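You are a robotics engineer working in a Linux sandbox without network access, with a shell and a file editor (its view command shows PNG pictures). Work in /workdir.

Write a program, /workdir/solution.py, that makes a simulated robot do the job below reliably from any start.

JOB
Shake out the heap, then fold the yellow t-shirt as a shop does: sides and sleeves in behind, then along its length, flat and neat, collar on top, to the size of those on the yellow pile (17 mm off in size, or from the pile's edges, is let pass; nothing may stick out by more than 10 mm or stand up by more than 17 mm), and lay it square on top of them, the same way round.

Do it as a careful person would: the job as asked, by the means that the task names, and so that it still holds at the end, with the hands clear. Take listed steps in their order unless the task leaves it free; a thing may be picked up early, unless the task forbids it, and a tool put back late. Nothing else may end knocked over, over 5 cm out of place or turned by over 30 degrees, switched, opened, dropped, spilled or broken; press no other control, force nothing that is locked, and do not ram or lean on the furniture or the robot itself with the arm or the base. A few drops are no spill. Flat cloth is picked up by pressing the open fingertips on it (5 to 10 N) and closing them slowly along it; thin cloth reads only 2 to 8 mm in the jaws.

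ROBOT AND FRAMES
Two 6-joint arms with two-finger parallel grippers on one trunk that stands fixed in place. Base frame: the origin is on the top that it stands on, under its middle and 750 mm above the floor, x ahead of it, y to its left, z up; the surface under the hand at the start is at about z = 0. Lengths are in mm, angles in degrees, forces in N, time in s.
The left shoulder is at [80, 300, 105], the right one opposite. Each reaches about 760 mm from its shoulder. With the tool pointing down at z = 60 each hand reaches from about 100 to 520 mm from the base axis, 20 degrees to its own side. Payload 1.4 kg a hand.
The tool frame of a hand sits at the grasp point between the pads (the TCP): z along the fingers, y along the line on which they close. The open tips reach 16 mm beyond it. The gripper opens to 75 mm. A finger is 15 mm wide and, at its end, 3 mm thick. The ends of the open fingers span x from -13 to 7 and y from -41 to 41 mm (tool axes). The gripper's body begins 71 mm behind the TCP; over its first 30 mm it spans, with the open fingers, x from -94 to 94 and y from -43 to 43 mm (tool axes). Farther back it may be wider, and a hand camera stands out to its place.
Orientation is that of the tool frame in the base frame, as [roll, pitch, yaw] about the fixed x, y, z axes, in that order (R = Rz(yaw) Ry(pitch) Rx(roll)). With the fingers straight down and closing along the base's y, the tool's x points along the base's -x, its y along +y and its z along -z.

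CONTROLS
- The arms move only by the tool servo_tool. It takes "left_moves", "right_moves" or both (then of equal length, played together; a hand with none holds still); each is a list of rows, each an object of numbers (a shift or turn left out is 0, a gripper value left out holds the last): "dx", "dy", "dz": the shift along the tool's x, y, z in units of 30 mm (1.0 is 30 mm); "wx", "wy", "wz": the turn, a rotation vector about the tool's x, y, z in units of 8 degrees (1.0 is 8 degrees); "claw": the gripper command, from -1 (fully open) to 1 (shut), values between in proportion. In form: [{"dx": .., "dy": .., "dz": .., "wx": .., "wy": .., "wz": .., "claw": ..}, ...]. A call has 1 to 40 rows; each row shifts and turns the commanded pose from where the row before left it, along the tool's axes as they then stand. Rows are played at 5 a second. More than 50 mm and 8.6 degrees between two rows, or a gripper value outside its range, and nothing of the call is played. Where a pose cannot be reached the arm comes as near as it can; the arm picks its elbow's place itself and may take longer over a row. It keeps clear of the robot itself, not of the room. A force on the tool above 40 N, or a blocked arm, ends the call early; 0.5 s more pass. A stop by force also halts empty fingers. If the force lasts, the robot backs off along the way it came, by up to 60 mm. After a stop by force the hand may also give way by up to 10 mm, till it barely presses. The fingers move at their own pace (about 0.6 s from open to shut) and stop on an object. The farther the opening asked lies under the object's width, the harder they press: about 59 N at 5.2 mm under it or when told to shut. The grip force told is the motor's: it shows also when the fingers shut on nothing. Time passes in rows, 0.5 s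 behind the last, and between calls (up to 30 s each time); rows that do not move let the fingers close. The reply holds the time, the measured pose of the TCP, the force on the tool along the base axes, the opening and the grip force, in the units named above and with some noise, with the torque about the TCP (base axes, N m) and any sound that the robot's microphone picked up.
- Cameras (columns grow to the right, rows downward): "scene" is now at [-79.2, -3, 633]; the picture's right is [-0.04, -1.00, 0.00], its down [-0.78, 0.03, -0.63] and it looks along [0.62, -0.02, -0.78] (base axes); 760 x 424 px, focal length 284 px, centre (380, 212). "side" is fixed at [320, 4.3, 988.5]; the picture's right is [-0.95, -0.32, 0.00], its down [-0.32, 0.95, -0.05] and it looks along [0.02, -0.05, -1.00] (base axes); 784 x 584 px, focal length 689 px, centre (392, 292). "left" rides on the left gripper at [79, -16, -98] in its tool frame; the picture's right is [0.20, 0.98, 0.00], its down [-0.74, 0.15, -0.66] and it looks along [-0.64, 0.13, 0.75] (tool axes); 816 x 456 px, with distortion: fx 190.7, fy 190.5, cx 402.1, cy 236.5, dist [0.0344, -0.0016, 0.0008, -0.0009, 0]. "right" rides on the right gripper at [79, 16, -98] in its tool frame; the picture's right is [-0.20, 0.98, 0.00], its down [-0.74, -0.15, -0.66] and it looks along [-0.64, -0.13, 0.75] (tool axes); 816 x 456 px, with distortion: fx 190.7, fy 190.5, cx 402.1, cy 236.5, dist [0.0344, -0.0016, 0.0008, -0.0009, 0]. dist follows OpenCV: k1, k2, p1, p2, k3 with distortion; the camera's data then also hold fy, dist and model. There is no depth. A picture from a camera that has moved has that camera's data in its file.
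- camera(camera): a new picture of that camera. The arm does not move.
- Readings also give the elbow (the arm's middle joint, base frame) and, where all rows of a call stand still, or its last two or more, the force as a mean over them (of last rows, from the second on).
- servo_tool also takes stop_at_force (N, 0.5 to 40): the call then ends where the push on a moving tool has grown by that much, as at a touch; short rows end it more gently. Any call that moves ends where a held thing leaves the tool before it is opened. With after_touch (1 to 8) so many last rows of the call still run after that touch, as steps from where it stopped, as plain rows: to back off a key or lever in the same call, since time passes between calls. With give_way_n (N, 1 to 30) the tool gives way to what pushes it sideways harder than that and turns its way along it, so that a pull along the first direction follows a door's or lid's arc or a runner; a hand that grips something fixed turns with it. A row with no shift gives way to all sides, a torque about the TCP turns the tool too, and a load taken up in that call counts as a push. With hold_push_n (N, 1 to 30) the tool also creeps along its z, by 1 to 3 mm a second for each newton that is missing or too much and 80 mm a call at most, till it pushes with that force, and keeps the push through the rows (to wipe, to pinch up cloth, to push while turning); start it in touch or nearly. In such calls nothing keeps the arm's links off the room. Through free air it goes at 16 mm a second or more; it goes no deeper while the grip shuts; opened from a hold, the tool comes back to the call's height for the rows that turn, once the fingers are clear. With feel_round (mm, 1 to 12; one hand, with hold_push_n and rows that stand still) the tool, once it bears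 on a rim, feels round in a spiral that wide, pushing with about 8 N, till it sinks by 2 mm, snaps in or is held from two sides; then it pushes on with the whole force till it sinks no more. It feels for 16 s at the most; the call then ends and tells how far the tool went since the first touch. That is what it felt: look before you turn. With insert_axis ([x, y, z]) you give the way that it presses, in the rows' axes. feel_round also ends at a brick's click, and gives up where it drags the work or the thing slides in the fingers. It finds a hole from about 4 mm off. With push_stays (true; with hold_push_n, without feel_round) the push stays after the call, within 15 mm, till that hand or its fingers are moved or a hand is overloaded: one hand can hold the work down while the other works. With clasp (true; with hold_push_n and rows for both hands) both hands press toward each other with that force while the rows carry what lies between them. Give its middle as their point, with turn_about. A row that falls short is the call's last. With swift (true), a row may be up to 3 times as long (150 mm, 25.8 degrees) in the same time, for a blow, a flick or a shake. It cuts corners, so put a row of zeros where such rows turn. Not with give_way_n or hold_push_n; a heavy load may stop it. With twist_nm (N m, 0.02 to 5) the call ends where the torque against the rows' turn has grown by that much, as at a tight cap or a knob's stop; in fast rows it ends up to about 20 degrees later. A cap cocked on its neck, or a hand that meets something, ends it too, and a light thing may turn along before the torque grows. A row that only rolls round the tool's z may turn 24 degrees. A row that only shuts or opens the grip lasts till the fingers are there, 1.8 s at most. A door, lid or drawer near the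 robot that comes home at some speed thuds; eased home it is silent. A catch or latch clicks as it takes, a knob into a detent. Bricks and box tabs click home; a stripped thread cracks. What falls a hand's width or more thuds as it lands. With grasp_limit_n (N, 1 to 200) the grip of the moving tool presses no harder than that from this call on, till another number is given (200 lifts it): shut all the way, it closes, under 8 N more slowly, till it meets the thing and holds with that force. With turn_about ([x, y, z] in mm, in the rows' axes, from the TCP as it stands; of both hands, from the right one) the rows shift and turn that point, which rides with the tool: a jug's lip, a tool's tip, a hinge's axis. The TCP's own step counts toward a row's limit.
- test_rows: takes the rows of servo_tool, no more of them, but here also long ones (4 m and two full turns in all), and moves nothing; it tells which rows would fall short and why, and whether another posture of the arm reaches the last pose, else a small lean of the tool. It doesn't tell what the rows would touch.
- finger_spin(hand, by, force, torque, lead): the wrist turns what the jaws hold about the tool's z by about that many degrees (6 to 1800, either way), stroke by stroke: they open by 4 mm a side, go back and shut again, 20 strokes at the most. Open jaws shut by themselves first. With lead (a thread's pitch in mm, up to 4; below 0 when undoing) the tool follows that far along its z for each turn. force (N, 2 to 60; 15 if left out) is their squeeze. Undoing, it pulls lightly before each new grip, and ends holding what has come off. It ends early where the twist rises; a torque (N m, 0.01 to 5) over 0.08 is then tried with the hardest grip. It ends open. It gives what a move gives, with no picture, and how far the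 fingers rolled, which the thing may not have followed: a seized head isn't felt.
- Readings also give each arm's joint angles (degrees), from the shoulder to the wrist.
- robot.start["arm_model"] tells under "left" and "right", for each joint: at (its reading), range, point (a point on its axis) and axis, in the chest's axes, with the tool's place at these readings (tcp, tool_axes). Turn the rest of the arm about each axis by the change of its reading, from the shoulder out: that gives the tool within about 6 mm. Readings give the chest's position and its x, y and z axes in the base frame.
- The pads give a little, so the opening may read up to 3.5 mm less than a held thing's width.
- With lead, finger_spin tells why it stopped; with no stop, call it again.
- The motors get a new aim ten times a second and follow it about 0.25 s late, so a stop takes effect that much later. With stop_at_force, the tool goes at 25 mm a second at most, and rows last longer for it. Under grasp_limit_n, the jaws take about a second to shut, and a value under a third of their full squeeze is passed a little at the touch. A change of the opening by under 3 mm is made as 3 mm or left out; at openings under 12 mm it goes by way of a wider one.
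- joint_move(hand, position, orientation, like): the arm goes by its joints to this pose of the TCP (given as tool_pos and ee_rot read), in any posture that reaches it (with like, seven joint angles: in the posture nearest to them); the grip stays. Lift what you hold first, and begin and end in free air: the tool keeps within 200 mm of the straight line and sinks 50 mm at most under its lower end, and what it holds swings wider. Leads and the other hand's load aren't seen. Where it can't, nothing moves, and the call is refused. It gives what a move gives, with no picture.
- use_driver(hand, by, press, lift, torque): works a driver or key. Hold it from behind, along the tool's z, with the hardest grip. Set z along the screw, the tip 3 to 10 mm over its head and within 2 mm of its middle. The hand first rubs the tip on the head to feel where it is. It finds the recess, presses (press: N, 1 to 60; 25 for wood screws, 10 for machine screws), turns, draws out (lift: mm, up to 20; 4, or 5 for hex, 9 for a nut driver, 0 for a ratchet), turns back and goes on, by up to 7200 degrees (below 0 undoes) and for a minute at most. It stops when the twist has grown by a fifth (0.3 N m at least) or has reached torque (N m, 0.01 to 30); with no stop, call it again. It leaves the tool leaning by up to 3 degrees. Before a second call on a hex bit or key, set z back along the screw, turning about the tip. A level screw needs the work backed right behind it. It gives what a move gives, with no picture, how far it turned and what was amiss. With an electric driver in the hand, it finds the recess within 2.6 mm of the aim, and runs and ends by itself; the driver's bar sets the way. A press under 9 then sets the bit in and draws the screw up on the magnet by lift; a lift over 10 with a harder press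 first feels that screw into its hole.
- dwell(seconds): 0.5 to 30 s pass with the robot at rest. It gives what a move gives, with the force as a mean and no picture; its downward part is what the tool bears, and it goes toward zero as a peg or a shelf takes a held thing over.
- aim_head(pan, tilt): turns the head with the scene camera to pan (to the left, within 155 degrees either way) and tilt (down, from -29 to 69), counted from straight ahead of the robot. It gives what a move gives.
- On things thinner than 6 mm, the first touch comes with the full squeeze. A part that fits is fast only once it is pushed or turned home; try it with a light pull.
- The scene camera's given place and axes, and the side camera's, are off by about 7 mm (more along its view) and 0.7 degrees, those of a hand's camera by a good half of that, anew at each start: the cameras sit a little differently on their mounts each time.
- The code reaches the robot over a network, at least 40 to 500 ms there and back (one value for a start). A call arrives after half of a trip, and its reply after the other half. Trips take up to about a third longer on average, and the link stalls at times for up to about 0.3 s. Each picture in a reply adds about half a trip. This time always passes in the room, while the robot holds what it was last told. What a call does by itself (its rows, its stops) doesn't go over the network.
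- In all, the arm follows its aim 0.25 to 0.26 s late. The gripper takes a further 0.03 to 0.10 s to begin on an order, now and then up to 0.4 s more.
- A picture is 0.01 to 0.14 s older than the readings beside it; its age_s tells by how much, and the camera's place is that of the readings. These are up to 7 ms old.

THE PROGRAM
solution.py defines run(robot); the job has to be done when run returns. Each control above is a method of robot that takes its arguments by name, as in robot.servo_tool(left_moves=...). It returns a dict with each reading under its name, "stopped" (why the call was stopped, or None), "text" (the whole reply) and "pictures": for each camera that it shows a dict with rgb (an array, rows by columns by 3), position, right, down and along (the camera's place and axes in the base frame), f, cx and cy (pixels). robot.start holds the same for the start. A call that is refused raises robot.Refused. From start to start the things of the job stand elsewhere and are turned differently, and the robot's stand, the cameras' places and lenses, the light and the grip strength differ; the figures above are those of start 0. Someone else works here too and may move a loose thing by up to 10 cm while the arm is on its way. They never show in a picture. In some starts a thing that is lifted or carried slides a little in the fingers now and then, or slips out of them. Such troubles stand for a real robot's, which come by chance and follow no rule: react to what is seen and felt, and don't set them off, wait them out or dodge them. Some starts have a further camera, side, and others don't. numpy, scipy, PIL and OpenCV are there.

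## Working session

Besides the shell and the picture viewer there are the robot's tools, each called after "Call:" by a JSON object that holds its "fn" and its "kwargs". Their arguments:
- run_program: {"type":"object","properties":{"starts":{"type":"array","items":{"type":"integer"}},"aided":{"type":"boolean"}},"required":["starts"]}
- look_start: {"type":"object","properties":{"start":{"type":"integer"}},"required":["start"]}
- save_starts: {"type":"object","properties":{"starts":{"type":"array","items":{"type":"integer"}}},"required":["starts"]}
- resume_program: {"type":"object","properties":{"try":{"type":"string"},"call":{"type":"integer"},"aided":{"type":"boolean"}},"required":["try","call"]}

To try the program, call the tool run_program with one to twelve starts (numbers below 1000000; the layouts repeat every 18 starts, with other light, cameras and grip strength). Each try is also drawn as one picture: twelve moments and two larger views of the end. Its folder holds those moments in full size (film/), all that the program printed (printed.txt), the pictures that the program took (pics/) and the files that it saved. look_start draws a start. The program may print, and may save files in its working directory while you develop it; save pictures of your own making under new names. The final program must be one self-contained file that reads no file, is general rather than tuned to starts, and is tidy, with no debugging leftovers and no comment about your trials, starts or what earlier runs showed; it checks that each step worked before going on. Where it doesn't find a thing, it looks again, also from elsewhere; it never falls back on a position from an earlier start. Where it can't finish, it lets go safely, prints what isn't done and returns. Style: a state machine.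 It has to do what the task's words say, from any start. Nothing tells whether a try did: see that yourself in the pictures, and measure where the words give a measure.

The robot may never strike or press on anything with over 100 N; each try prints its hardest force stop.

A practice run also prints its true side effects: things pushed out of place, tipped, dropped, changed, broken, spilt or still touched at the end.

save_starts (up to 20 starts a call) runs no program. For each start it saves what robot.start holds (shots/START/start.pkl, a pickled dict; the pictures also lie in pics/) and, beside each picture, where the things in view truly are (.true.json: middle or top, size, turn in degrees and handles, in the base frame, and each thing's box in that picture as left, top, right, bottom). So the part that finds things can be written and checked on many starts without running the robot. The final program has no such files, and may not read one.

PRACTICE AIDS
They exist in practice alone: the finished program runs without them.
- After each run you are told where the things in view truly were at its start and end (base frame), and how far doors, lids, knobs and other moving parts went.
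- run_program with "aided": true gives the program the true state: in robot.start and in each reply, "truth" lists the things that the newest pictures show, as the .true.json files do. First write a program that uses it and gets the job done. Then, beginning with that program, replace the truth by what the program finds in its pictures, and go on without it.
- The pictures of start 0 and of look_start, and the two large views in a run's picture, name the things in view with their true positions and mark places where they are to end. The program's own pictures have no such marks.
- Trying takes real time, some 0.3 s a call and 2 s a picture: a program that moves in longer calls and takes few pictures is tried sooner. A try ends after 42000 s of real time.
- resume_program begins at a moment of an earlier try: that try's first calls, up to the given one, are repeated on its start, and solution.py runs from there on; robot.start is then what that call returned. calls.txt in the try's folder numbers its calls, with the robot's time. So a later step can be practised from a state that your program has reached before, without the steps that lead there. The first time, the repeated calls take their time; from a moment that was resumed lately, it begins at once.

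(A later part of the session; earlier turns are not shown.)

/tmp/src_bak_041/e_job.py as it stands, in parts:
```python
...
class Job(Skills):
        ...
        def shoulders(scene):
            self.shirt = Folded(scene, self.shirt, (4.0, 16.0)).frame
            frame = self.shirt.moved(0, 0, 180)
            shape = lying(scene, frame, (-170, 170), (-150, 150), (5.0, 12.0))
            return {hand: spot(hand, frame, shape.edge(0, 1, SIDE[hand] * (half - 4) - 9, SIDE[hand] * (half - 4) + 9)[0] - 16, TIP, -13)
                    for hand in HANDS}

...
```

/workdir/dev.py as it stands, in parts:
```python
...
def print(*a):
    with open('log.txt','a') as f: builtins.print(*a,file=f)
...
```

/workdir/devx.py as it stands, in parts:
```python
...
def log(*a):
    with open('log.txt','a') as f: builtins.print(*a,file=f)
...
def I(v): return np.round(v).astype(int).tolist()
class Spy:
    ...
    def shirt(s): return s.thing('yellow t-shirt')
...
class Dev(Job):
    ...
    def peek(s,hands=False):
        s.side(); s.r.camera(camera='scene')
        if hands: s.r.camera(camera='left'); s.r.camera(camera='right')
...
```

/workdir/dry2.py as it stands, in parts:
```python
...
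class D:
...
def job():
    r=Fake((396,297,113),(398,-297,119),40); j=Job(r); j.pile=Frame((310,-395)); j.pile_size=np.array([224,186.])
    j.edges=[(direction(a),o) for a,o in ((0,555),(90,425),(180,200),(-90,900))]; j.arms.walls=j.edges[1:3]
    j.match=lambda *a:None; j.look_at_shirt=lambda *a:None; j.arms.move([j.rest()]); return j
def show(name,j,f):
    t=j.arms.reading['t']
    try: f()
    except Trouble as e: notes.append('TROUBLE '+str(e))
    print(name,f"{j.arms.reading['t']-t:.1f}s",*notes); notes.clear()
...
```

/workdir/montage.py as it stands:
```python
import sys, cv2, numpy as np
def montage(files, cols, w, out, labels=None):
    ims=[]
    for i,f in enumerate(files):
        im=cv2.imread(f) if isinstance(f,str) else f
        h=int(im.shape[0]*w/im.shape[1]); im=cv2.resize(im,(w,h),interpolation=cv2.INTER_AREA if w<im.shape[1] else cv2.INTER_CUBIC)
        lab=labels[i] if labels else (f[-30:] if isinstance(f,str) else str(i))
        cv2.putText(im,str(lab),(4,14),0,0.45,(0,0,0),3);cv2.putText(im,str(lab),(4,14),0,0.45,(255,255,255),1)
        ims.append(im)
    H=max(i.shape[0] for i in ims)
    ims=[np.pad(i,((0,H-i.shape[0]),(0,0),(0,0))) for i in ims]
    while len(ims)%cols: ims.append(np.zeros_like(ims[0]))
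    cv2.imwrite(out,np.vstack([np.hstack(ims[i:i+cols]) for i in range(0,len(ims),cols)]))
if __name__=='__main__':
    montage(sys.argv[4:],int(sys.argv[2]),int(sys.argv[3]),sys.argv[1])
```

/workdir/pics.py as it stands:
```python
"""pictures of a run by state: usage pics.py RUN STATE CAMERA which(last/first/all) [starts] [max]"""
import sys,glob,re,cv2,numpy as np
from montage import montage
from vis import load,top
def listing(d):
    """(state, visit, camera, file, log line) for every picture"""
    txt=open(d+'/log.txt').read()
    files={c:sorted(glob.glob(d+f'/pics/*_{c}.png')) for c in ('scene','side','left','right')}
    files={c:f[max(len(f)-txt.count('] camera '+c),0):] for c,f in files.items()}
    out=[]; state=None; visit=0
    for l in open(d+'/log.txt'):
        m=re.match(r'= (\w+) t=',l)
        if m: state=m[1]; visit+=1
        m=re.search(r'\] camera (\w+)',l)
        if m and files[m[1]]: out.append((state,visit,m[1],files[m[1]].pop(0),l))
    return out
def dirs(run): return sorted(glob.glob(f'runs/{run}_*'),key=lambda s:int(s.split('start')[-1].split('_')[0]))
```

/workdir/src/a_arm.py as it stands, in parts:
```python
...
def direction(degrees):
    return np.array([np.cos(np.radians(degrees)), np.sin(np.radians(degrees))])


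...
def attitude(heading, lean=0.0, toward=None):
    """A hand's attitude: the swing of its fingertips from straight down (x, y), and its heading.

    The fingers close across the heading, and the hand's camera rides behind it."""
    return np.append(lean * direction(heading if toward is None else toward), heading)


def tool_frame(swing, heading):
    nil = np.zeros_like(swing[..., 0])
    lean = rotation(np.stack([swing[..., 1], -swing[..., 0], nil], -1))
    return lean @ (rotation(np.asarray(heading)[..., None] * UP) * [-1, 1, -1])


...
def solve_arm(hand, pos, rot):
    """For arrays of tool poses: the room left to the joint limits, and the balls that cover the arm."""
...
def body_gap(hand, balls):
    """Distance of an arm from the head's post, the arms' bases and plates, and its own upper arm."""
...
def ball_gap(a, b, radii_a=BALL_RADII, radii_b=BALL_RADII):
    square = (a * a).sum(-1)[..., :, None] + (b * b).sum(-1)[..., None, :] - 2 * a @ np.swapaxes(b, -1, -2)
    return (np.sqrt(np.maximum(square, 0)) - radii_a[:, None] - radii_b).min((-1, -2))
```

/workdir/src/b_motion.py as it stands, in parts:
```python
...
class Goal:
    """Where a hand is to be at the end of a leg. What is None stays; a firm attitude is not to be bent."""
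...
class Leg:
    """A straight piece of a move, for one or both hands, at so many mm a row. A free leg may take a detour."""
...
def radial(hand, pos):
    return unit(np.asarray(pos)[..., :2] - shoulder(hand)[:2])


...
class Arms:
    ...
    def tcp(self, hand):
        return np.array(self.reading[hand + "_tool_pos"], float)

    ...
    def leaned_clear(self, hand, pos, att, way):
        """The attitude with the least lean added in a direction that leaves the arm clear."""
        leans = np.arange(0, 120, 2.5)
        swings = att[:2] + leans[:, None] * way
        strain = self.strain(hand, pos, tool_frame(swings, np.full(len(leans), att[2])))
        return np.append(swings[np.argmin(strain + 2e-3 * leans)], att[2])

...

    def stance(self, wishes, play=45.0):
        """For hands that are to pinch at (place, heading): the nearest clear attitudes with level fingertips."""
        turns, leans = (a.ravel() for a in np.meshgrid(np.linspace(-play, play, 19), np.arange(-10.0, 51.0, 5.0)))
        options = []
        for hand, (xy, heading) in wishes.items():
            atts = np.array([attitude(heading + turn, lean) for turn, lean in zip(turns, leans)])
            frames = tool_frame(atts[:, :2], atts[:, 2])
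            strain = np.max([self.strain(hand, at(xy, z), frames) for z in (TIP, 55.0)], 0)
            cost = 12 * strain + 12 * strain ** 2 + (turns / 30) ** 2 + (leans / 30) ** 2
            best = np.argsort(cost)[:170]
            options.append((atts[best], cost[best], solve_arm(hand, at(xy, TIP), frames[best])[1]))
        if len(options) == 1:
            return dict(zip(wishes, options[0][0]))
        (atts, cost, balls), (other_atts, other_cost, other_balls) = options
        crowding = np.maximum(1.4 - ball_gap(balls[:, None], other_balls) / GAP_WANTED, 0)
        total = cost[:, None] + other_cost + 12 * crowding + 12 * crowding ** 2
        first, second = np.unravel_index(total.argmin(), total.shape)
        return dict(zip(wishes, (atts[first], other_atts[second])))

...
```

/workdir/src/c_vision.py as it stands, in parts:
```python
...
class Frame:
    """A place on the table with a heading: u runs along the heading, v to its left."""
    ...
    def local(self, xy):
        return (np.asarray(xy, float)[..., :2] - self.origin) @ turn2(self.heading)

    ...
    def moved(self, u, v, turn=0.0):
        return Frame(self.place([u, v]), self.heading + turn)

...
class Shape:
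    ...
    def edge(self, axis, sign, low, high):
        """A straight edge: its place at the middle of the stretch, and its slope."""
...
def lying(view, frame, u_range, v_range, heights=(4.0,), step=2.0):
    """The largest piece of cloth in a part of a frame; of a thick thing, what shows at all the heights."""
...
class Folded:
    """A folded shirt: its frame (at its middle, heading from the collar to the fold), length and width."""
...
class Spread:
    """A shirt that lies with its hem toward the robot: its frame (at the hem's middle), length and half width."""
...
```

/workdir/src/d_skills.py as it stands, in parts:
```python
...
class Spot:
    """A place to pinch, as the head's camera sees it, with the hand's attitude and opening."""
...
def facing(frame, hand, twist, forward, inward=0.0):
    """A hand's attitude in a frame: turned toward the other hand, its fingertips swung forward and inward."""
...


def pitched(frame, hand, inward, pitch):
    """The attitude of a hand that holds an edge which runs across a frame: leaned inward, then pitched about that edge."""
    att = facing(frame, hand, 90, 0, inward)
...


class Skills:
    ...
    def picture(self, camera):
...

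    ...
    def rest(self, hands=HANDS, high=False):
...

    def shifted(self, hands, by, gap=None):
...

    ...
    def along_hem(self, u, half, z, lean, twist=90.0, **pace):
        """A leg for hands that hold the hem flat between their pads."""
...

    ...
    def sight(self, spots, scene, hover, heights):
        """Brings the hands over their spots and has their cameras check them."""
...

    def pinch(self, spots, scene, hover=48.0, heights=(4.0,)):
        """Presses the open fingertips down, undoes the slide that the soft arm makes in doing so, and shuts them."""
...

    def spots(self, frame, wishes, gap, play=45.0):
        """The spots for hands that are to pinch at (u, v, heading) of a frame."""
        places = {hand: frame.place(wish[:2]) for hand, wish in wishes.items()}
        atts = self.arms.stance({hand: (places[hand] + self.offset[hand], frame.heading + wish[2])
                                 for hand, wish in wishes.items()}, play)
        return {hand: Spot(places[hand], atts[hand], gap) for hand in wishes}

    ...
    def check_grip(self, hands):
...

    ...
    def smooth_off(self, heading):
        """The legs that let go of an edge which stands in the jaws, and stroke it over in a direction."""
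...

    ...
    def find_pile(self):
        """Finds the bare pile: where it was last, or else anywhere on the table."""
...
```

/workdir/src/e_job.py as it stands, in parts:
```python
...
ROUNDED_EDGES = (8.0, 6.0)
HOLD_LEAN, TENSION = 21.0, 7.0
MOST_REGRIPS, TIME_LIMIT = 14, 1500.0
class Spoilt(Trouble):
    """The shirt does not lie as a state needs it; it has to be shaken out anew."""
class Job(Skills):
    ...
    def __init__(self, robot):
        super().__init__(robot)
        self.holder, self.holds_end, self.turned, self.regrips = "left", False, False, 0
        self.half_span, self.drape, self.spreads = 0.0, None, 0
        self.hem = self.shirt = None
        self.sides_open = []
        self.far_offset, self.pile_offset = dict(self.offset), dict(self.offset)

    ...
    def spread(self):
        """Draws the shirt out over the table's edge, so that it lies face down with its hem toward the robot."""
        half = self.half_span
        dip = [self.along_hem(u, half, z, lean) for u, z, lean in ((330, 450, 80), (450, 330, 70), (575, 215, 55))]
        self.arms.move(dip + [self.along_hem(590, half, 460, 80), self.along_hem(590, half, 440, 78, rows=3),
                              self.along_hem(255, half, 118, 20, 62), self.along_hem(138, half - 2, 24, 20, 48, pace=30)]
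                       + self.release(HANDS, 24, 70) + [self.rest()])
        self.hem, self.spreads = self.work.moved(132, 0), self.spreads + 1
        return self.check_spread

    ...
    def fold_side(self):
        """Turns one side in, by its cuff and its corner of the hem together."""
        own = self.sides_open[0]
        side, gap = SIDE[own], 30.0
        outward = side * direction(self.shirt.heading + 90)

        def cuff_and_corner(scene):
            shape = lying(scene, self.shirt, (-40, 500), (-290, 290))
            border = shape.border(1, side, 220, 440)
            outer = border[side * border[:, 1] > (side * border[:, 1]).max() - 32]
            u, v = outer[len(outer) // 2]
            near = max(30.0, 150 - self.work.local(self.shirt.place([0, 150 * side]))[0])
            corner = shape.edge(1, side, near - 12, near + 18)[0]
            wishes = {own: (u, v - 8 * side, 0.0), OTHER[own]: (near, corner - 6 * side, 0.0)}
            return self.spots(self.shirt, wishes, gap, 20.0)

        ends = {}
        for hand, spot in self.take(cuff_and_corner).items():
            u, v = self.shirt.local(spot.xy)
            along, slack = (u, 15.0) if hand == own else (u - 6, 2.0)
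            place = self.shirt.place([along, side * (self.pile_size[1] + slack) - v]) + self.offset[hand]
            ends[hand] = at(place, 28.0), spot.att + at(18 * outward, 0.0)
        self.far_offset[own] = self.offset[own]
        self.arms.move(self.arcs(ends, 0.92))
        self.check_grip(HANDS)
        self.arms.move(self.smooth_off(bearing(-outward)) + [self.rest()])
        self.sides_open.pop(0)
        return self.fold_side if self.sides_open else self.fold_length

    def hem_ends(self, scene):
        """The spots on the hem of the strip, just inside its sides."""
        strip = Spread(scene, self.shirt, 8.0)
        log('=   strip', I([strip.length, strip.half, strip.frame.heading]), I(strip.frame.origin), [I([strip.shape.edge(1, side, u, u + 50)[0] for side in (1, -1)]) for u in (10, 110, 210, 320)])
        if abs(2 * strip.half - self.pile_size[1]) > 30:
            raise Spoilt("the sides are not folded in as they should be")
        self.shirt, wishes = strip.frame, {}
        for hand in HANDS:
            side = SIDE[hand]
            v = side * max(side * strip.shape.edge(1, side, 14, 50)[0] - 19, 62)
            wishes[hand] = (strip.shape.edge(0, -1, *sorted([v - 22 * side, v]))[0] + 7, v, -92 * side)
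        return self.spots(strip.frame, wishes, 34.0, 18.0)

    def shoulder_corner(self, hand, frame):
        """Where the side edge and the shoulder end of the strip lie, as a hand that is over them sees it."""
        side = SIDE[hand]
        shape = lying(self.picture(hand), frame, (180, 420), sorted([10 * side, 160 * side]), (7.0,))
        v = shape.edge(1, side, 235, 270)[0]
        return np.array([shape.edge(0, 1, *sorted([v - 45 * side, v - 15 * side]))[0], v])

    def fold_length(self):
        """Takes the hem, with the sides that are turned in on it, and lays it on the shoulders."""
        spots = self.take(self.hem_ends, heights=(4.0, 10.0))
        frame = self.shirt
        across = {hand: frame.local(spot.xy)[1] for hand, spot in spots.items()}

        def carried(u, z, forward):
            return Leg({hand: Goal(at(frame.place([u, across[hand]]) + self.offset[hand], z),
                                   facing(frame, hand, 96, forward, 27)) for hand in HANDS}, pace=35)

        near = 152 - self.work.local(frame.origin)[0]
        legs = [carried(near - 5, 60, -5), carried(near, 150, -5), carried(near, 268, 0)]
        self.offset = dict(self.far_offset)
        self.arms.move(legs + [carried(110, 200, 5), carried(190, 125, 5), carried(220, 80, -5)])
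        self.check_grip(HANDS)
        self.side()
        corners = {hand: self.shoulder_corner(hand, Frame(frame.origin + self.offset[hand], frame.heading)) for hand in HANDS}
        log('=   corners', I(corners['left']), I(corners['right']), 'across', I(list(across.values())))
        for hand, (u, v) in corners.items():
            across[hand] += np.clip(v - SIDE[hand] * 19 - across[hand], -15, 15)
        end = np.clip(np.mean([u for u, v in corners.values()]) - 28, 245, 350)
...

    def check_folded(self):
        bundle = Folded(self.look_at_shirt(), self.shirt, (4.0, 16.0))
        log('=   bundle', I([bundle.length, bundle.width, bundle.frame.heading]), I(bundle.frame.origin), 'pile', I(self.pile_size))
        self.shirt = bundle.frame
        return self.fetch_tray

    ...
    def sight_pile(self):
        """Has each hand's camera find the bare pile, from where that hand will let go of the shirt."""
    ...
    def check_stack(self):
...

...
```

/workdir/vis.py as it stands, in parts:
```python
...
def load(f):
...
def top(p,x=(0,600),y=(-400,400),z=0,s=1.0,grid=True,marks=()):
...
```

View /workdir/v/a.png

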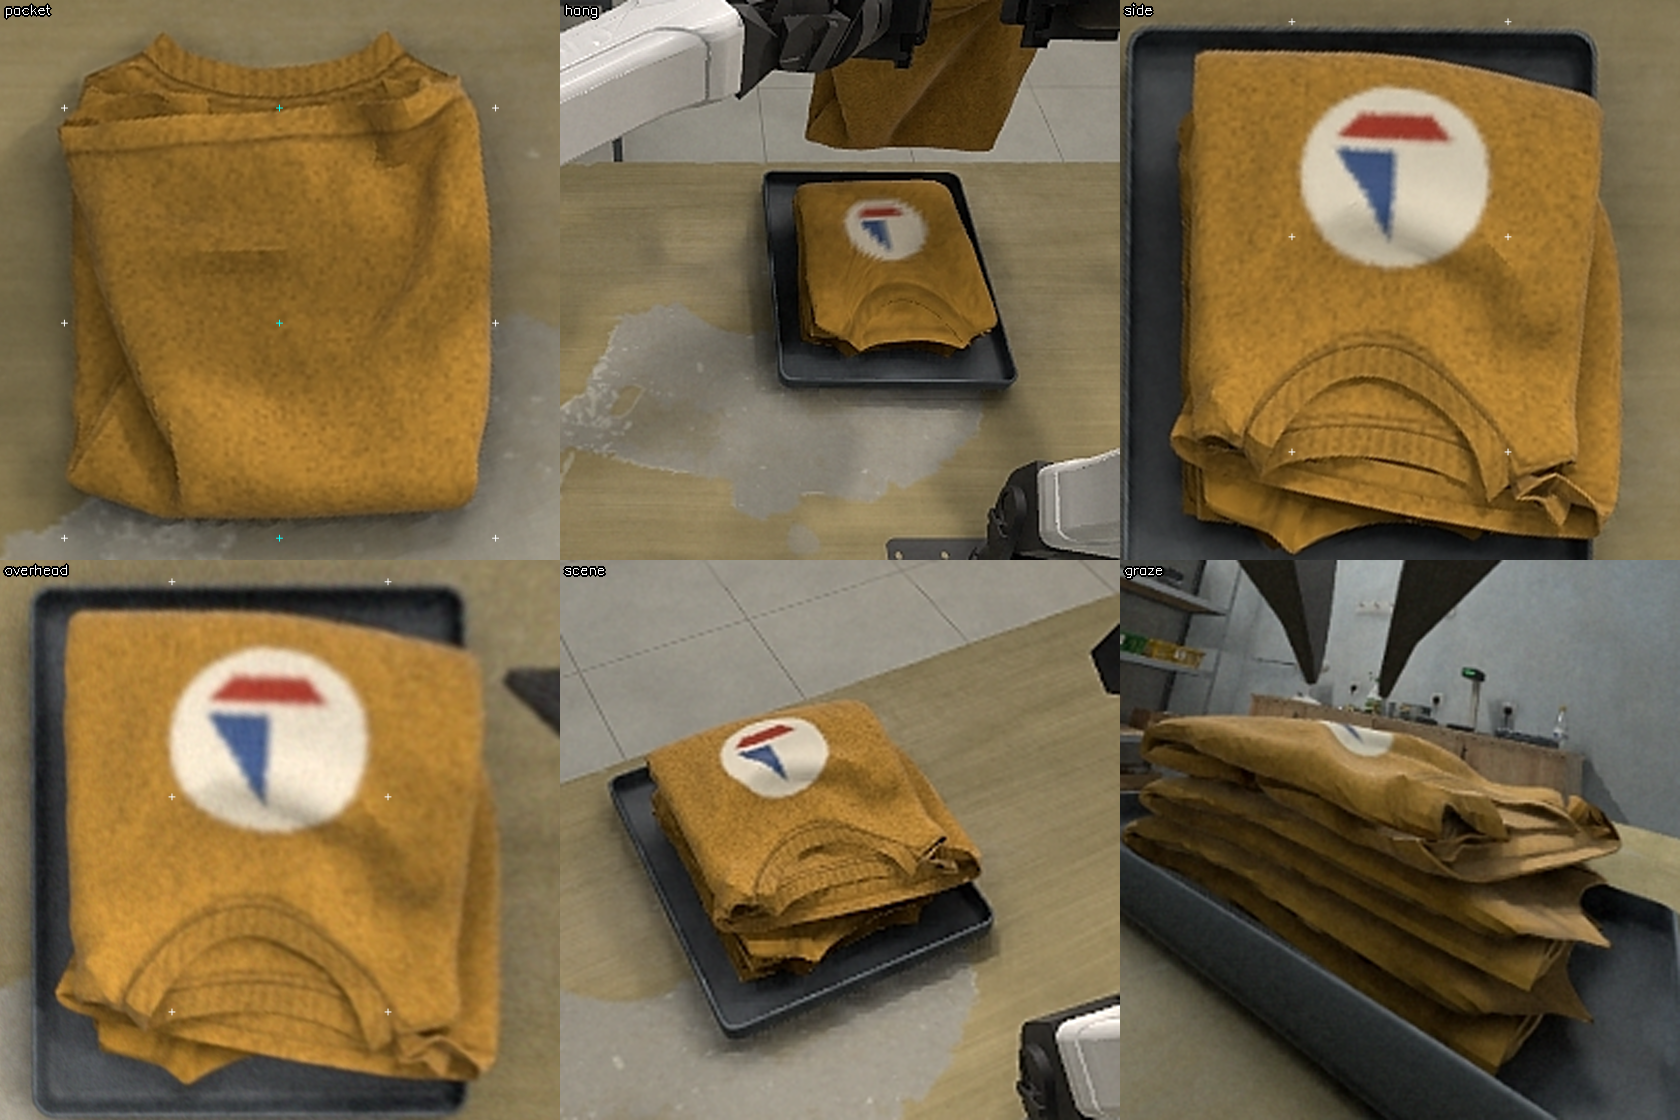

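```bash
cd /workdir && cut -c1-190 runs/050_start139/log.txt; diff <(sed -n '/def sight_pile/,/def check_stack/p' /tmp/src_bak_050/e_job.py) /dev/null | cut -c3-; sed -n '/def fetch_tray/,/def check_stack/p' /tmp/src_bak_050/e_job.py; ls runs/050_start139/pics/*.png | tail -20
```

```text
edges [(-1, 544.1640509859649), (89, 432.3174967559065), (179, 186.63271592232954), (-91, 895.2251271719219)] pile [303, -421] 10 [217.5 182.2]
= stack t=0 #0
 #1 [2s t=211.6] aim_head  
 #2 [2s t=] camera scene  [[490,-68,13],[470,38,7],[416,-25,9],[408,-45,15]] n[495,4,2] open 0.28 top 38.0
 #3 [5s t=215.1]    | l13 [304,67,62] e[3,1,0] a[4,-23,-90] F[1,0,1] g41.8/0 | r13 [301,-89,62] e[0,-1,0] a[4,23,91] F[1,1,1] g41.8/0
 #4 [6s t=] camera left 
    match left [288, 83] offset [8, -6]
 #5 [7s t=] camera right 
    match right [289, -76] offset [9, 0]
 #6 [21s t=217.6]    | l7 [306,71,25] e[10,-6,18] a[4,-23,-90] F[-2,0,11] g41.5/0 | r7 [304,-70,21] e[6,5,14] a[4,23,91] F[0,-1,8] g41.8/0
 #7 [93s t=224.4]    | l4 [302,73,25] e[16,-11,14] a[4,-23,-90] F[0,0,5] g6.4/25 | r4 [310,-67,24] e[17,14,17] a[4,23,91] F[1,0,6] g6.7/25
=   across [77, -73]
 #8 [145s t=230.7]    | l27 [281,-189,289] e[2,0,-1] a[58,-29,-102] F[1,-7,5] g4.9/55 | r27 [279,-331,287] e[-2,0,-3] a[48,30,89] F[0,2,-3] g6.4/23
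 #9 [146s t=] camera side  [[318,-356,113],[335,-218,105],[286,-292,123],[319,-306,148]] n[285,-271,65] open 0.1 top 297.0
 #10 [153s t=231.8]    | l1 [282,-189,289] e[2,0,-1] a[58,-29,-102] F[0,-1,2] g4.9/55
 #11 [155s t=] camera side  [[318,-356,113],[336,-219,105],[287,-292,123],[319,-307,148]] n[286,-271,65] open 0.11 top 297.0
 #12 [162s t=232.8]    | l1 [282,-189,289] e[2,0,-1] a[58,-29,-102] F[0,-1,-1] g4.9/55
 #13 [164s t=] camera side  [[318,-357,113],[335,-219,105],[286,-292,123],[319,-307,148]] n[285,-271,65] open 0.11 top 297.0
 #14 [171s t=233.8]    | l1 [282,-189,289] e[2,0,-1] a[58,-29,-102] F[0,-1,0] g4.9/55
 #15 [173s t=] camera side  [[318,-357,113],[335,-219,105],[287,-292,123],[319,-307,148]] n[285,-271,65] open 0.11 top 297.0
 #16 [180s t=234.8]    | l1 [282,-189,289] e[2,0,-1] a[58,-29,-102] F[0,0,1] g4.9/55
 #17 [225s t=239.0]    | l17 [464,-188,88] e[-1,-3,6] a[23,-38,-91] F[-4,4,-1] g4.9/55 | r17 [463,-327,84] e[-3,-1,2] a[4,24,93] F[-3,2,-1] g6.4/22
 #18 [228s t=] camera side  [[316,-364,48],[366,-201,54],[321,-267,77],[346,-301,59]] n[290,-253,50] open 0.25 top 97.0
 #19 [248s t=243.8]    | l20 [270,319,400] e[0,-1,0] a[62,6,5] F[0,-1,2] g22.3/0 | r20 [271,-319,401] e[1,1,1] a[62,-6,-5] F[1,0,-3] g21.8/0
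= check_stack t=243.8 #19
 #20 [249s t=] camera side  [[316,-364,47],[365,-201,54],[320,-267,76],[346,-300,58]] n[290,-252,49] open 0.28 top 91.0
= STOP
= END t=243.8 real 249
44d0
    def sight_pile(self):
        """Has each hand's camera find the bare pile, from where that hand will let go of the shirt."""
        scene, pile = self.find_pile()
        self.inspect()
        hover = PILE_TOP + 55
        spots = self.fold_spots(pile.frame.moved(pile.length / 2 - 15, 0), pile.width / 2 - 14, hover)
        self.sight(spots, scene, hover, (14.0, PILE_TOP - 6))
        self.pile_offset = dict(self.offset)
        self.arms.move([Leg(self.shifted(HANDS, 70 * UP)), self.rest()])
        return self.stack

    def fold_ends(self, scene):
        bundle = Folded(scene, self.shirt, (4.0, 16.0))
        self.shirt = bundle.frame
        return self.fold_spots(bundle.frame.moved(bundle.length / 2 - 8, 0, 180), bundle.width / 2 - 14, TIP)

    def stack(self):
        """Lifts the shirt by its fold, sets its collar on the pile's, and lays it over, face up."""
        arms = self.arms
        self.take(self.fold_ends, hover=62.0, heights=(8.0, 20.0))
        frame, half = self.shirt.moved(0, 0, 180), self.pile_size[0] / 2
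        across = {hand: frame.local(arms.tcp(hand)[:2] - self.offset[hand])[1] + 2 * SIDE[hand] for hand in HANDS}
        log('=   across', I(list(across.values())))

        def holding(frame, offsets, u, z, forward, pace, v=0.0):
            return Leg({hand: Goal(at(frame.place([u, across[hand] + v]) + offsets[hand], z),
                                   pitched(frame, hand, FOLD_LEAN, forward)) for hand in HANDS}, pace=pace)

        lift = ((-90, 50, 0, 25), (-20, 170, 15, 35), (-50, 290, 50, 35))
        approach = ((-half, 290, 60, 28, 45), (-half, 290, 60, 15, 15), (-half, 290, 60, 7))
        arms.move([holding(frame, self.offset, *step) for step in lift]
                  + [holding(self.pile, self.pile_offset, *step) for step in approach])
        self.check_grip(HANDS)
        for _ in range(4):
            self.side(); arms.move([Leg({"left": Goal()})])
        way_down = ((-half - 6, 246, 50, 22), (-half + 2, 210, 40, 22), (-22, 160, 25, 30), (half - 80, 113, 12, 30),
                    (half - 44, 82, 10, 15))
        arms.move([holding(self.pile, self.pile_offset, *step) for step in way_down])
        self.check_grip(HANDS)
        self.side()
        arms.move(self.smooth_off(self.pile.heading) + [self.rest(high=True)])
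        return self.check_stack

    def check_stack(self):
    def fetch_tray(self):
        """Slides the tray next to the folded shirt, where both hands reach the pile."""
        self.find_pile()
        edge = self.work.local(self.shirt.box(*self.pile_size / 2))[:, 1].min()
        target = self.work.moved(BESIDE[0], min(BESIDE[1], edge - 12 - TRAY_MARGIN - self.pile_size[1] / 2))
        if np.linalg.norm(self.pile.origin - target.origin) < 20 and abs(wrap(self.pile.heading - target.heading)) < 8:
            return self.sight_pile
        self.slide_tray(target)
        return self.fetch_tray

    def fold_spots(self, frame, half, z):
        """The spots on the two sides of a frame's origin at which the fingers close across a fold."""
        spots = {}
        for hand in HANDS:
            xy, att = frame.place([0, SIDE[hand] * half]), pitched(frame, hand, FOLD_LEAN, 4)
            spots[hand] = Spot(xy, self.arms.leaned_clear(hand, at(xy + self.offset[hand], z), att, radial(hand, xy)), 42.0)
        return spots

    def sight_pile(self):
        """Has each hand's camera find the bare pile, from where that hand will let go of the shirt."""
        scene, pile = self.find_pile()
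        self.inspect()
        hover = PILE_TOP + 55
        spots = self.fold_spots(pile.frame.moved(pile.length / 2 - 15, 0), pile.width / 2 - 14, hover)
        self.sight(spots, scene, hover, (14.0, PILE_TOP - 6))
        self.pile_offset = dict(self.offset)
        self.arms.move([Leg(self.shifted(HANDS, 70 * UP)), self.rest()])
        return self.stack

    def fold_ends(self, scene):
        bundle = Folded(scene, self.shirt, (4.0, 16.0))
        self.shirt = bundle.frame
        return self.fold_spots(bundle.frame.moved(bundle.length / 2 - 8, 0, 180), bundle.width / 2 - 14, TIP)

    def stack(self):
        """Lifts the shirt by its fold, sets its collar on the pile's, and lays it over, face up."""
        arms = self.arms
        self.take(self.fold_ends, hover=62.0, heights=(8.0, 20.0))
        frame, half = self.shirt.moved(0, 0, 180), self.pile_size[0] / 2
        across = {hand: frame.local(arms.tcp(hand)[:2] - self.offset[hand])[1] + 2 * SIDE[hand] for hand in HANDS}
        log('=   across', I(list(across.values())))

        def holding(frame, offsets, u, z, forward, pace, v=0.0):
            return Leg({hand: Goal(at(frame.place([u, across[hand] + v]) + offsets[hand], z),
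                                   pitched(frame, hand, FOLD_LEAN, forward)) for hand in HANDS}, pace=pace)

        lift = ((-90, 50, 0, 25), (-20, 170, 15, 35), (-50, 290, 50, 35))
        approach = ((-half, 290, 60, 28, 45), (-half, 290, 60, 15, 15), (-half, 290, 60, 7))
        arms.move([holding(frame, self.offset, *step) for step in lift]
                  + [holding(self.pile, self.pile_offset, *step) for step in approach])
        self.check_grip(HANDS)
        for _ in range(4):
            self.side(); arms.move([Leg({"left": Goal()})])
        way_down = ((-half - 6, 246, 50, 22), (-half + 2, 210, 40, 22), (-22, 160, 25, 30), (half - 80, 113, 12, 30),
                    (half - 44, 82, 10, 15))
        arms.move([holding(self.pile, self.pile_offset, *step) for step in way_down])
        self.check_grip(HANDS)
        self.side()
        arms.move(self.smooth_off(self.pile.heading) + [self.rest(high=True)])
        return self.check_stack

    def check_stack(self):
runs/050_start139/pics/150_scene.png
runs/050_start139/pics/152_left.png
runs/050_start139/pics/153_right.png
runs/050_start139/pics/158_side.png
runs/050_start139/pics/160_side.png
runs/050_start139/pics/162_side.png
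runs/050_start139/pics/164_side.png
runs/050_start139/pics/168_side.png
runs/050_start139/pics/170_side.png
```

```bash
cd /workdir && cat > /tmp/z1.py <<'E'
import sys; sys.path.insert(0,'/workdir')
from pics import *
d='runs/050_start139/pics/'
ims=[top(load(d+'158_side.png'),(160,480),(-430,-110),120,0.6),top(load(d+'168_side.png'),(220,540),(-410,-90),60,0.6),top(load(d+'170_side.png'),(220,540),(-410,-90),60,0.6),top(load('runs/049_start139/pics/116_side.png'),(230,550),(-160,160),12,0.6),top(load('runs/049_start139/pics/153_side.png'),(160,480),(-430,-110),120,0.6),top(load('runs/049_start139/pics/158_side.png'),(220,540),(-410,-90),60,0.6)]
ims=[np.clip(i*1.3,0,255).astype(np.uint8) for i in ims]
montage(ims,3,520,'v/a.png',['hang','held','end','packet','hang49','end49'])
E
python /tmp/z1.py
```

```text
(no output)
```

View /workdir/v/a.png

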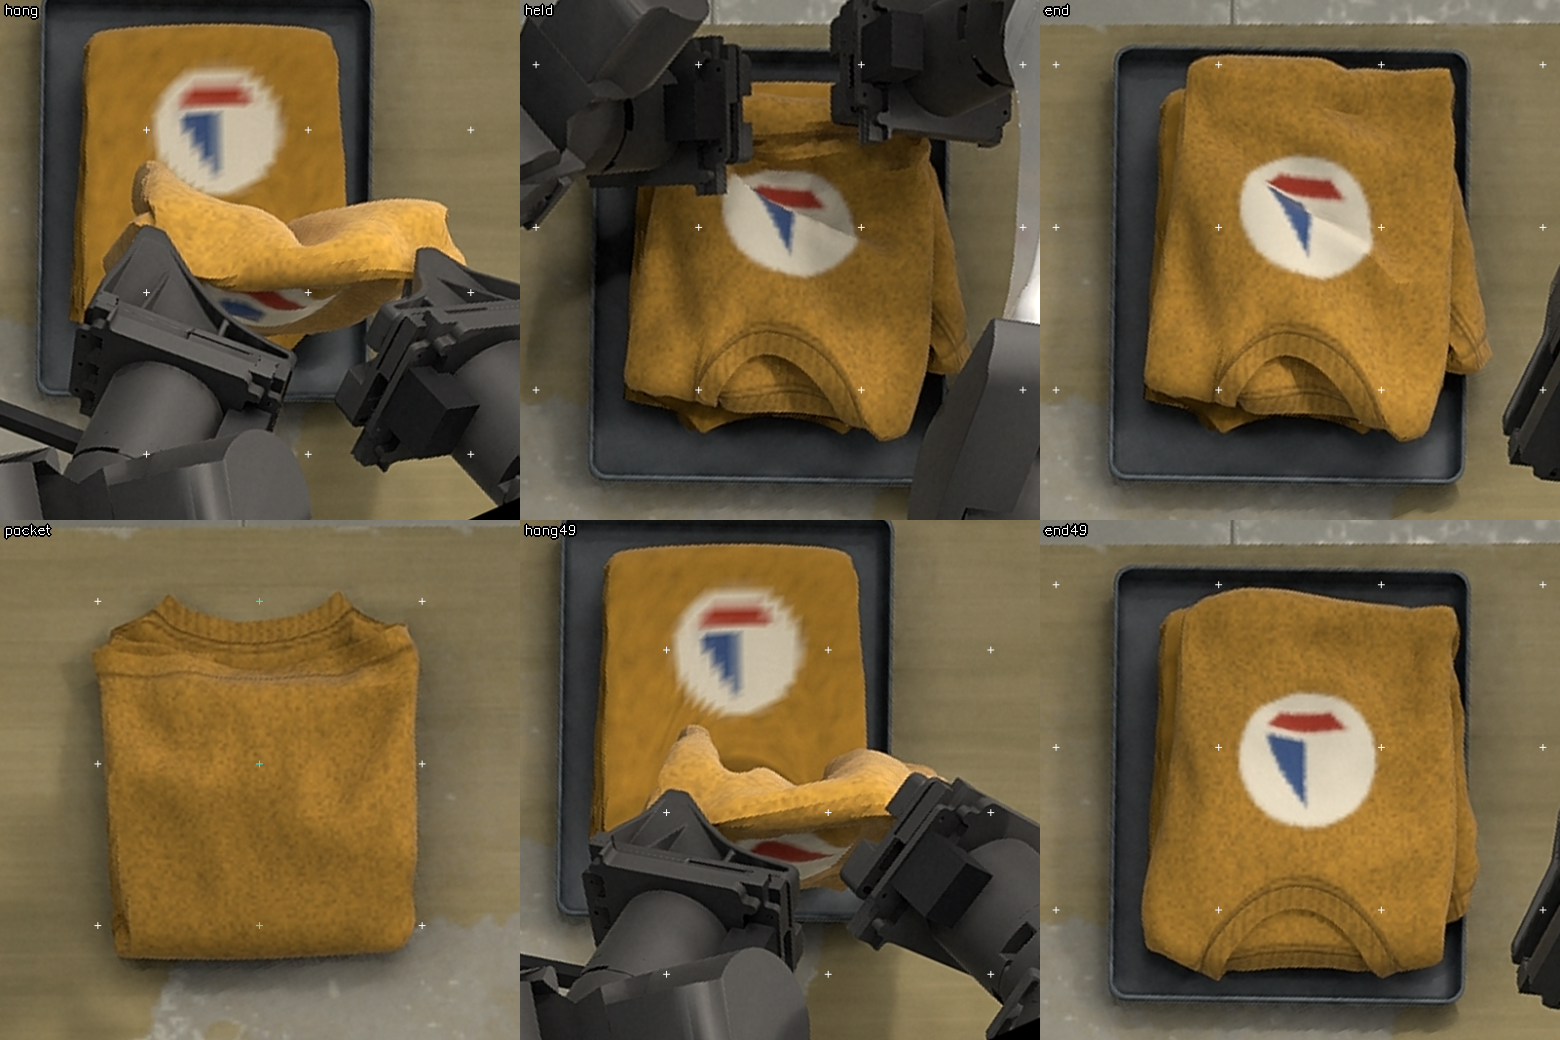

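```bash
cd /workdir && cat > /tmp/r2.py <<'E'
exec(open('/workdir/dry2.py').read().split("if __name__")[0])
j=job(); A=j.arms; f=Frame((0,0),0)
for half,lean in ((62,29),(70,24)):
 for z in (18,55):
  print('half',half,'z',z)
  for x in (125,140,155,170,190):
    row=[]
    for p in (-5,0,5,10,20):
        B={};o=[]
        for h in HANDS:
            a=pitched(f,h,lean,p); R=tool_frame(a[:2],a[2]); P=np.array([x,half*SIDE[h],z]); sl,B[h]=solve_arm(h,P,R)
        g=body_gap('right',B['right'])
        row.append(f"p{p}: sl{sl:.0f} body{g:.0f} pair{ball_gap(B['left'],B['right']):.0f}")
    print(x,' | '.join(row))
h='right';a=pitched(f,h,29,5);R=tool_frame(a[:2],a[2]);sl,B=solve_arm(h,np.array([140,-62,18.]),R);print(B)
x,y,z=B.T
print(np.minimum(np.hypot(x + 0.3 * z, y) - 34, np.sqrt(x * x + y * y + np.maximum(z - 71, 0) ** 2) - 48)-BALL_RADII)
E
python /tmp/r2.py
```

```text
half 62 z 18
125 p-5: sl31 body7 pair9 | p0: sl29 body4 pair9 | p5: sl28 body0 pair9 | p10: sl27 body-4 pair9 | p20: sl25 body-11 pair9
140 p-5: sl32 body17 pair9 | p0: sl30 body13 pair9 | p5: sl29 body9 pair9 | p10: sl27 body5 pair9 | p20: sl25 body-3 pair9
155 p-5: sl34 body27 pair9 | p0: sl32 body23 pair9 | p5: sl30 body19 pair9 | p10: sl28 body15 pair9 | p20: sl25 body7 pair9
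170 p-5: sl35 body39 pair9 | p0: sl33 body35 pair9 | p5: sl31 body31 pair9 | p10: sl29 body26 pair9 | p20: sl25 body18 pair9
190 p-5: sl38 body56 pair9 | p0: sl35 body51 pair9 | p5: sl33 body47 pair9 | p10: sl31 body43 pair9 | p20: sl26 body34 pair9
half 62 z 55
125 p-5: sl37 body37 pair9 | p0: sl36 body35 pair9 | p5: sl35 body32 pair9 | p10: sl33 body29 pair9 | p20: sl31 body13 pair9
140 p-5: sl38 body44 pair9 | p0: sl37 body42 pair9 | p5: sl35 body38 pair9 | p10: sl34 body35 pair9 | p20: sl31 body23 pair9
155 p-5: sl40 body52 pair9 | p0: sl38 body50 pair9 | p5: sl36 body46 pair9 | p10: sl35 body42 pair9 | p20: sl31 body34 pair9
170 p-5: sl42 body62 pair9 | p0: sl40 body59 pair9 | p5: sl37 body55 pair9 | p10: sl35 body51 pair9 | p20: sl32 body43 pair9
190 p-5: sl44 body75 pair9 | p0: sl42 body72 pair9 | p5: sl39 body69 pair9 | p10: sl37 body65 pair9 | p20: sl32 body56 pair9
half 70 z 18
125 p-5: sl34 body16 pair5 | p0: sl32 body12 pair4 | p5: sl31 body8 pair3 | p10: sl30 body4 pair3 | p20: sl28 body-9 pair1
140 p-5: sl35 body25 pair7 | p0: sl33 body20 pair6 | p5: sl32 body16 pair5 | p10: sl30 body11 pair4 | p20: sl28 body2 pair3
155 p-5: sl37 body35 pair10 | p0: sl35 body30 pair9 | p5: sl33 body25 pair8 | p10: sl31 body20 pair7 | p20: sl28 body10 pair5
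170 p-5: sl38 body46 pair10 | p0: sl36 body41 pair10 | p5: sl34 body36 pair10 | p10: sl32 body31 pair9 | p20: sl28 body21 pair8
190 p-5: sl41 body62 pair10 | p0: sl38 body57 pair10 | p5: sl36 body52 pair10 | p10: sl33 body46 pair10 | p20: sl29 body36 pair10
half 70 z 55
125 p-5: sl40 body36 pair5 | p0: sl39 body33 pair4 | p5: sl38 body31 pair3 | p10: sl37 body28 pair3 | p20: sl34 body11 pair1
140 p-5: sl41 body43 pair7 | p0: sl40 body40 pair6 | p5: sl38 body37 pair5 | p10: sl37 body35 pair4 | p20: sl34 body21 pair3
155 p-5: sl43 body51 pair10 | p0: sl41 body48 pair9 | p5: sl39 body45 pair8 | p10: sl38 body42 pair7 | p20: sl34 body33 pair5
170 p-5: sl45 body61 pair10 | p0: sl42 body57 pair10 | p5: sl40 body54 pair10 | p10: sl38 body51 pair9 | p20: sl35 body45 pair8
190 p-5: sl46 body75 pair10 | p0: sl45 body71 pair10 | p5: sl42 body67 pair10 | p10: sl40 body63 pair10 | p20: sl35 body57 pair10
[[ 140.4  -54.6   13. ]
 [ 189.7  -72.5   57.8]
 [  85.6  -65.1   43.7]
 [ 178.   -17.9  111.3]
 [  81.   -16.7  106.9]
 [ 127.4  -90.5  161.7]
 [ 116.  -190.7   62.5]
 [ 122.1 -145.5  107.7]
 [ 125.5 -104.1  184.1]
 [ 142.6  -52.7  214.3]
 [ 114.1 -138.2  248.8]
 [  90.  -210.2  285.1]
 [  66.  -282.1  321.3]
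 [  41.9 -354.1  357.5]
 [  50.1 -329.7  273.3]
 [  58.2 -305.4  189.2]]
[ 92.7 144.1  45.5 124.4  30.2 102.7 165.2 137.5 109.5 119.9 143.9 209.8 237.5 280.2 278.2 241.6]
```

```bash
cd /workdir && cp -r src /tmp/src_bak_052 && python - <<'E'
p='src/e_job.py'; s=open(p).read()
a=s.index("        ends = {}\n        for hand, spot in self.take(cuff_and_corner)"); b=s.index("        self.far_offset[own] = self.offset[own]")
s=s[:a]+'''        ends = {}
        for hand, spot in self.take(cuff_and_corner).items():
            u, v = self.shirt.local(spot.xy)
            flap = side * v - (self.pile_size[1] / 2 + FOLD_ALLOWANCE + TAPER * (u - CUFF))
            place = self.shirt.place([u + 2 * TAPER * flap - 4 * (hand != own), v - 2 * side * flap]) + self.offset[hand]
            ends[hand] = at(place, 28.0), spot.att + at(18 * outward, 0.0)
'''+s[b:]
a=s.index("    def hem_ends(self"); b=s.index("    def check_folded(self")
s=s[:a]+'''    def hem_ends(self, scene):
        """The spots on the hem of the strip, just inside its sides."""
        strip = self.strip = Spread(scene, self.shirt, 8.0)
        log('=   strip', I([strip.length, strip.half, strip.frame.heading]), I(strip.frame.origin), [I([strip.shape.edge(1, side, u, u + 50)[0] for side in (1, -1)]) for u in (10, 110, 210, 320)])
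        if abs(2 * strip.half + 16 - self.pile_size[1]) > 25:
            raise Spoilt("the sides are not folded in as they should be")
        self.shirt, wishes = strip.frame, {}
        for hand in HANDS:
            side = SIDE[hand]
            v = side * max(side * strip.shape.edge(1, side, 14, 50)[0] - 14, 64)
            wishes[hand] = (strip.shape.edge(0, -1, *sorted([v - 22 * side, v]))[0] + 6, v, -94 * side)
        return self.spots(strip.frame, wishes, 36.0, 15.0, dip=11.0)

    def shoulder_corner(self, hand, frame):
        """Where the side edge and the shoulder end of the strip lie, as a hand that is over them sees it."""
        side = SIDE[hand]
        shape = lying(self.picture(hand), frame, (200, 440), sorted([10 * side, 160 * side]), (7.0,))
        v = shape.edge(1, side, 250, 285)[0]
        return np.array([shape.edge(0, 1, *sorted([v - 45 * side, v - 15 * side]))[0], v])

    def gripped_at(self, frame, pull):
        """Where across a frame each hand holds the cloth, and a little farther out to keep it taut."""
        return {hand: frame.local(self.arms.tcp(hand)[:2] - self.offset[hand])[1] + pull * SIDE[hand] for hand in HANDS}

    def fold_length(self):
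        """Takes the hem, with the sides that are turned in on it, and lays it on the shoulders."""
        self.take(self.hem_ends, heights=(4.0, 10.0))
        frame, across = self.shirt, self.gripped_at(self.shirt, 4.0)

        def carried(u, z, forward):
            return Leg({hand: Goal(at(frame.place([u, across[hand]]) + self.offset[hand], z),
                                   facing(frame, hand, 94, forward, 29)) for hand in HANDS}, pace=35)

        legs = [carried(16, 60, 8), carried(24, 150, 4), carried(28, 237, 4)]
        self.offset = dict(self.far_offset)
        self.arms.move(legs + [carried(120, 185, 8), carried(205, 125, 5), carried(235, 80, -3)])
        self.check_grip(HANDS)
        self.side()
        corners = {hand: self.shoulder_corner(hand, Frame(frame.origin + self.offset[hand], frame.heading)) for hand in HANDS}
        log('=   corners', I(corners['left']), I(corners['right']), 'across', I(list(across.values())))
        for hand, (u, v) in corners.items():
            across[hand] += np.clip(v - self.strip.shape.edge(1, SIDE[hand], 310, 350)[0], -20, 20)
        end = np.clip(np.mean([u for u, v in corners.values()]) - 36, 255, 370)
        self.arms.move([carried(end - 14, 70, 0), carried(end, 48, 0)] + self.smooth_off(frame.heading) + [self.rest()])
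        self.shirt = frame.moved(end - 50, 0, 180)
        return self.check_folded

'''+s[b:]
a=s.index("    def sight_pile(self"); b=s.index("    def check_stack(self")
s=s[:a]+'''    def sight_pile(self):
        """Has each hand's camera find the bare pile, from where that hand will let go of the shirt."""
        scene, pile = self.find_pile()
        hover, spots = PILE_TOP + 55, {}
        for hand in HANDS:
            xy = pile.frame.place([pile.length / 2 - 15, SIDE[hand] * (pile.width / 2 - 14)])
            att = self.arms.leaned_clear(hand, at(xy + self.offset[hand], hover), pitched(pile.frame, hand, HOLD_LEAN, 8),
                                         radial(hand, xy))
            spots[hand] = Spot(xy, att, 42.0)
        self.sight(spots, scene, hover, (14.0, PILE_TOP - 6))
        self.pile_offset, self.offset = self.offset, dict(self.far_offset)
        self.arms.move([Leg(self.shifted(HANDS, 70 * UP)), self.rest()])
        return self.stack

    def fold_ends(self, scene):
        """The spots at which one finger gets under the fold and the other comes down on it."""
        self.shirt = Folded(scene, self.shirt, (4.0, 16.0)).frame
        frame, spots = self.shirt.moved(0, 0, 180), {}
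        shape = lying(scene, frame, (-170, 170), (-150, 150), (5.0, 14.0))
        for hand in HANDS:
            v = shape.edge(1, SIDE[hand], -85, -45)[0] - 15 * SIDE[hand]
            u = shape.edge(0, -1, *sorted([v - 20 * SIDE[hand], v]))[0] - 2
            spots[hand] = Spot(frame.place([u, v]), pitched(frame, hand, HOLD_LEAN, 35), 42.0)
            log('=   fold end', I([u, v]))
        return spots

    def stack(self):
        """Lifts the shirt by its fold, and draws it onto the pile from the collar's end, face up."""
        arms = self.arms
        self.take(self.fold_ends, hover=62.0, heights=(5.0, 14.0))
        self.peek(True)
        frame, half = self.shirt.moved(0, 0, 180), self.pile_size[0] / 2
        across = self.gripped_at(frame, 9.0)
        log('=   across', I(list(across.values())))

        def holding(frame, offsets, u, z, pitch, pace=35):
            return Leg({hand: Goal(at(frame.place([u, across[hand]]) + offsets[hand], z),
                                   pitched(frame, hand, HOLD_LEAN, pitch)) for hand in HANDS}, pace=pace)

        lift = ((-95, 55, 30, 25), (-20, 170, 30), (10, 285, 45))
        arms.move([holding(frame, self.offset, *step) for step in lift])
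        self.peek(True)
        arms.move([holding(self.pile, self.pile_offset, -half - 10, 285, 58, 28)])
        self.check_grip(HANDS)
        self.side()
        way_down = ((-half - 5, 252, 52, 18), (-half + 60, 228, 42, 25), (10, 185, 28, 30), (half - 62, 125, 15, 30),
                    (half - 30, 82, 12, 15))
        arms.move([holding(self.pile, self.pile_offset, *step) for step in way_down])
        self.check_grip(HANDS)
        self.peek(True)
        arms.move(self.smooth_off(self.pile.heading) + [self.rest(high=True)])
        return self.check_stack

'''+s[b:]
s=s.replace("HOLD_LEAN, TENSION = 21.0, 7.0","FOLD_ALLOWANCE, TAPER, CUFF = 9.0, 0.058, 310.0\nHOLD_LEAN = 24.0")
s=s.replace("self.hem = self.shirt = None","self.hem = self.shirt = self.strip = None")
s=s.replace("self.along_hem(255, half, 118, 20, 62), self.along_hem(138, half - 2, 24, 20, 48, pace=30)]","self.along_hem(272, half, 118, 20, 62), self.along_hem(158, half - 2, 24, 20, 52, pace=30)]")
s=s.replace("self.work.moved(132, 0), self.spreads + 1","self.work.moved(152, 0), self.spreads + 1")
s=s.replace("near = max(30.0, 150 -","near = max(22.0, 150 -")
open(p,'w').write(s)
p='src/b_motion.py'; s=open(p).read()
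s=s.replace('''    def stance(self, wishes, play=45.0):
        """For hands that are to pinch at (place, heading): the nearest clear attitudes with level fingertips."""''','''    def stance(self, wishes, play, dip):
        """For hands that are to pinch at (place, heading): the nearest clear attitudes, level but for a swing (dip)."""''')
s=s.replace("atts = np.array([attitude(heading + turn, lean) for turn, lean in zip(turns, leans)])","atts = np.array([attitude(heading + turn, lean) for turn, lean in zip(turns, leans)]) + at(dip, 0.0)")
open(p,'w').write(s)
p='src/d_skills.py'; s=open(p).read()
s=s.replace('''    def spots(self, frame, wishes, gap, play=45.0):
        """The spots for hands that are to pinch at (u, v, heading) of a frame."""''','''    def spots(self, frame, wishes, gap, play=45.0, dip=0.0):
        """The spots for hands that are to pinch at (u, v, heading) of a frame; with a dip, the nearer finger is lower."""''')
s=s.replace("for hand, wish in wishes.items()}, play)","for hand, wish in wishes.items()}, play, dip * direction(frame.heading))")
open(p,'w').write(s)
E
cat > /tmp/r3.py <<'E'
exec(open('/workdir/dry2.py').read().split("if __name__")[0])
for hx,hy,off in ((140,12,(3,-20)),(150,0,(0,0)),(145,-10,(-12,10))):
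    j=job(); j.side=lambda:None; j.peek=lambda *a:None; j.pile=Frame((385,-242),1); j.pile_size=np.array([227,187.]); j.shirt=Frame((hx,hy),1)
    j.offset={h:np.array(off,float) for h in HANDS}; j.strip=D(shape=D(edge=lambda a,s,*k:[92*s]))
    def take(f,**k):
        sp=j.spots(j.shirt,{h:(6,SIDE[h]*66,-94*SIDE[h]) for h in HANDS},36.,15.,11.); j.pinch(sp,None); return sp
    j.take=take; j.shoulder_corner=lambda h,f:np.array([335,92*SIDE[h]])
    mv=j.arms.move
    def move(legs,**k): mv(legs,**k); notes.append(str([I(j.arms.att[h]) for h in HANDS]).replace(' ',''))
    j.arms.move=move
    show('len',j,j.fold_length)
    j.shirt=Frame((380,5),181); fr=j.shirt.moved(0,0,180)
    j.take=lambda f,**k:j.pinch({h:Spot(fr.place([-108,SIDE[h]*71]),pitched(fr,h,HOLD_LEAN,35),42.) for h in HANDS},None,62.)
    show('stack',j,j.stack)
j=job(); j.arms.gap=dict(left=0.,right=0.); j.arms.move([j.along_hem(420,146,490,82)]); j.half_span=146; show('spread',j,j.spread)
E
python /tmp/r3.py | cut -c1-900
```

```text
len 15.5s [[12,-20,-86],[2,39,103]] [[12,-20,-86],[2,39,103]] [[11,-15,-86],[2,39,103]] [[-7,-26,-93],[-4,29,95]] [[26,2,4],[26,-2,-4]]
stack 20.9s [[33,-25,-97],[32,26,99]] [[33,-25,-97],[32,26,99]] [[33,-25,-97],[32,26,99]] [[43,-26,-99],[42,27,101]] [[55,-27,-102],[54,29,88]] [[22,-35,-92],[11,24,94]] [[62,6,5],[62,-6,-5]]
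len 15.1s [[12,-15,-86],[-3,43,108]] [[12,-15,-86],[-3,43,108]] [[12,-15,-86],[-5,38,108]] [[-7,-26,-93],[-4,29,95]] [[26,2,4],[26,-2,-4]]
stack 20.9s [[33,-25,-97],[32,26,99]] [[33,-25,-97],[32,26,99]] [[33,-25,-97],[32,26,99]] [[43,-26,-99],[42,27,101]] [[55,-27,-102],[54,29,88]] [[22,-35,-92],[11,24,94]] [[62,6,5],[62,-6,-5]]
len 15.1s [[12,-15,-86],[-3,43,108]] [[12,-15,-86],[-3,43,108]] STRAIN 0.82 [right 1/3 [140, -66, 1, -3, 43, 108] slack 14 body 16] [[10,-10,-86],[-3,43,108]] [[-7,-26,-93],[-4,29,95]] [[26,2,4],[26,-2,-4]]
stack 20.9s [[33,-25,-97],[32,26,99]] [[33,-25,-97],[32,26,99]] [[33,-25,-97],[32,26,99]] [[43,-26,-99],[42,27,101]] [[55,-27,-102],[54,29,88]] [[22,-35,-92],[11,24,94]] [[62,6,5],[62,-6,-5]]
spread 10.6s
```

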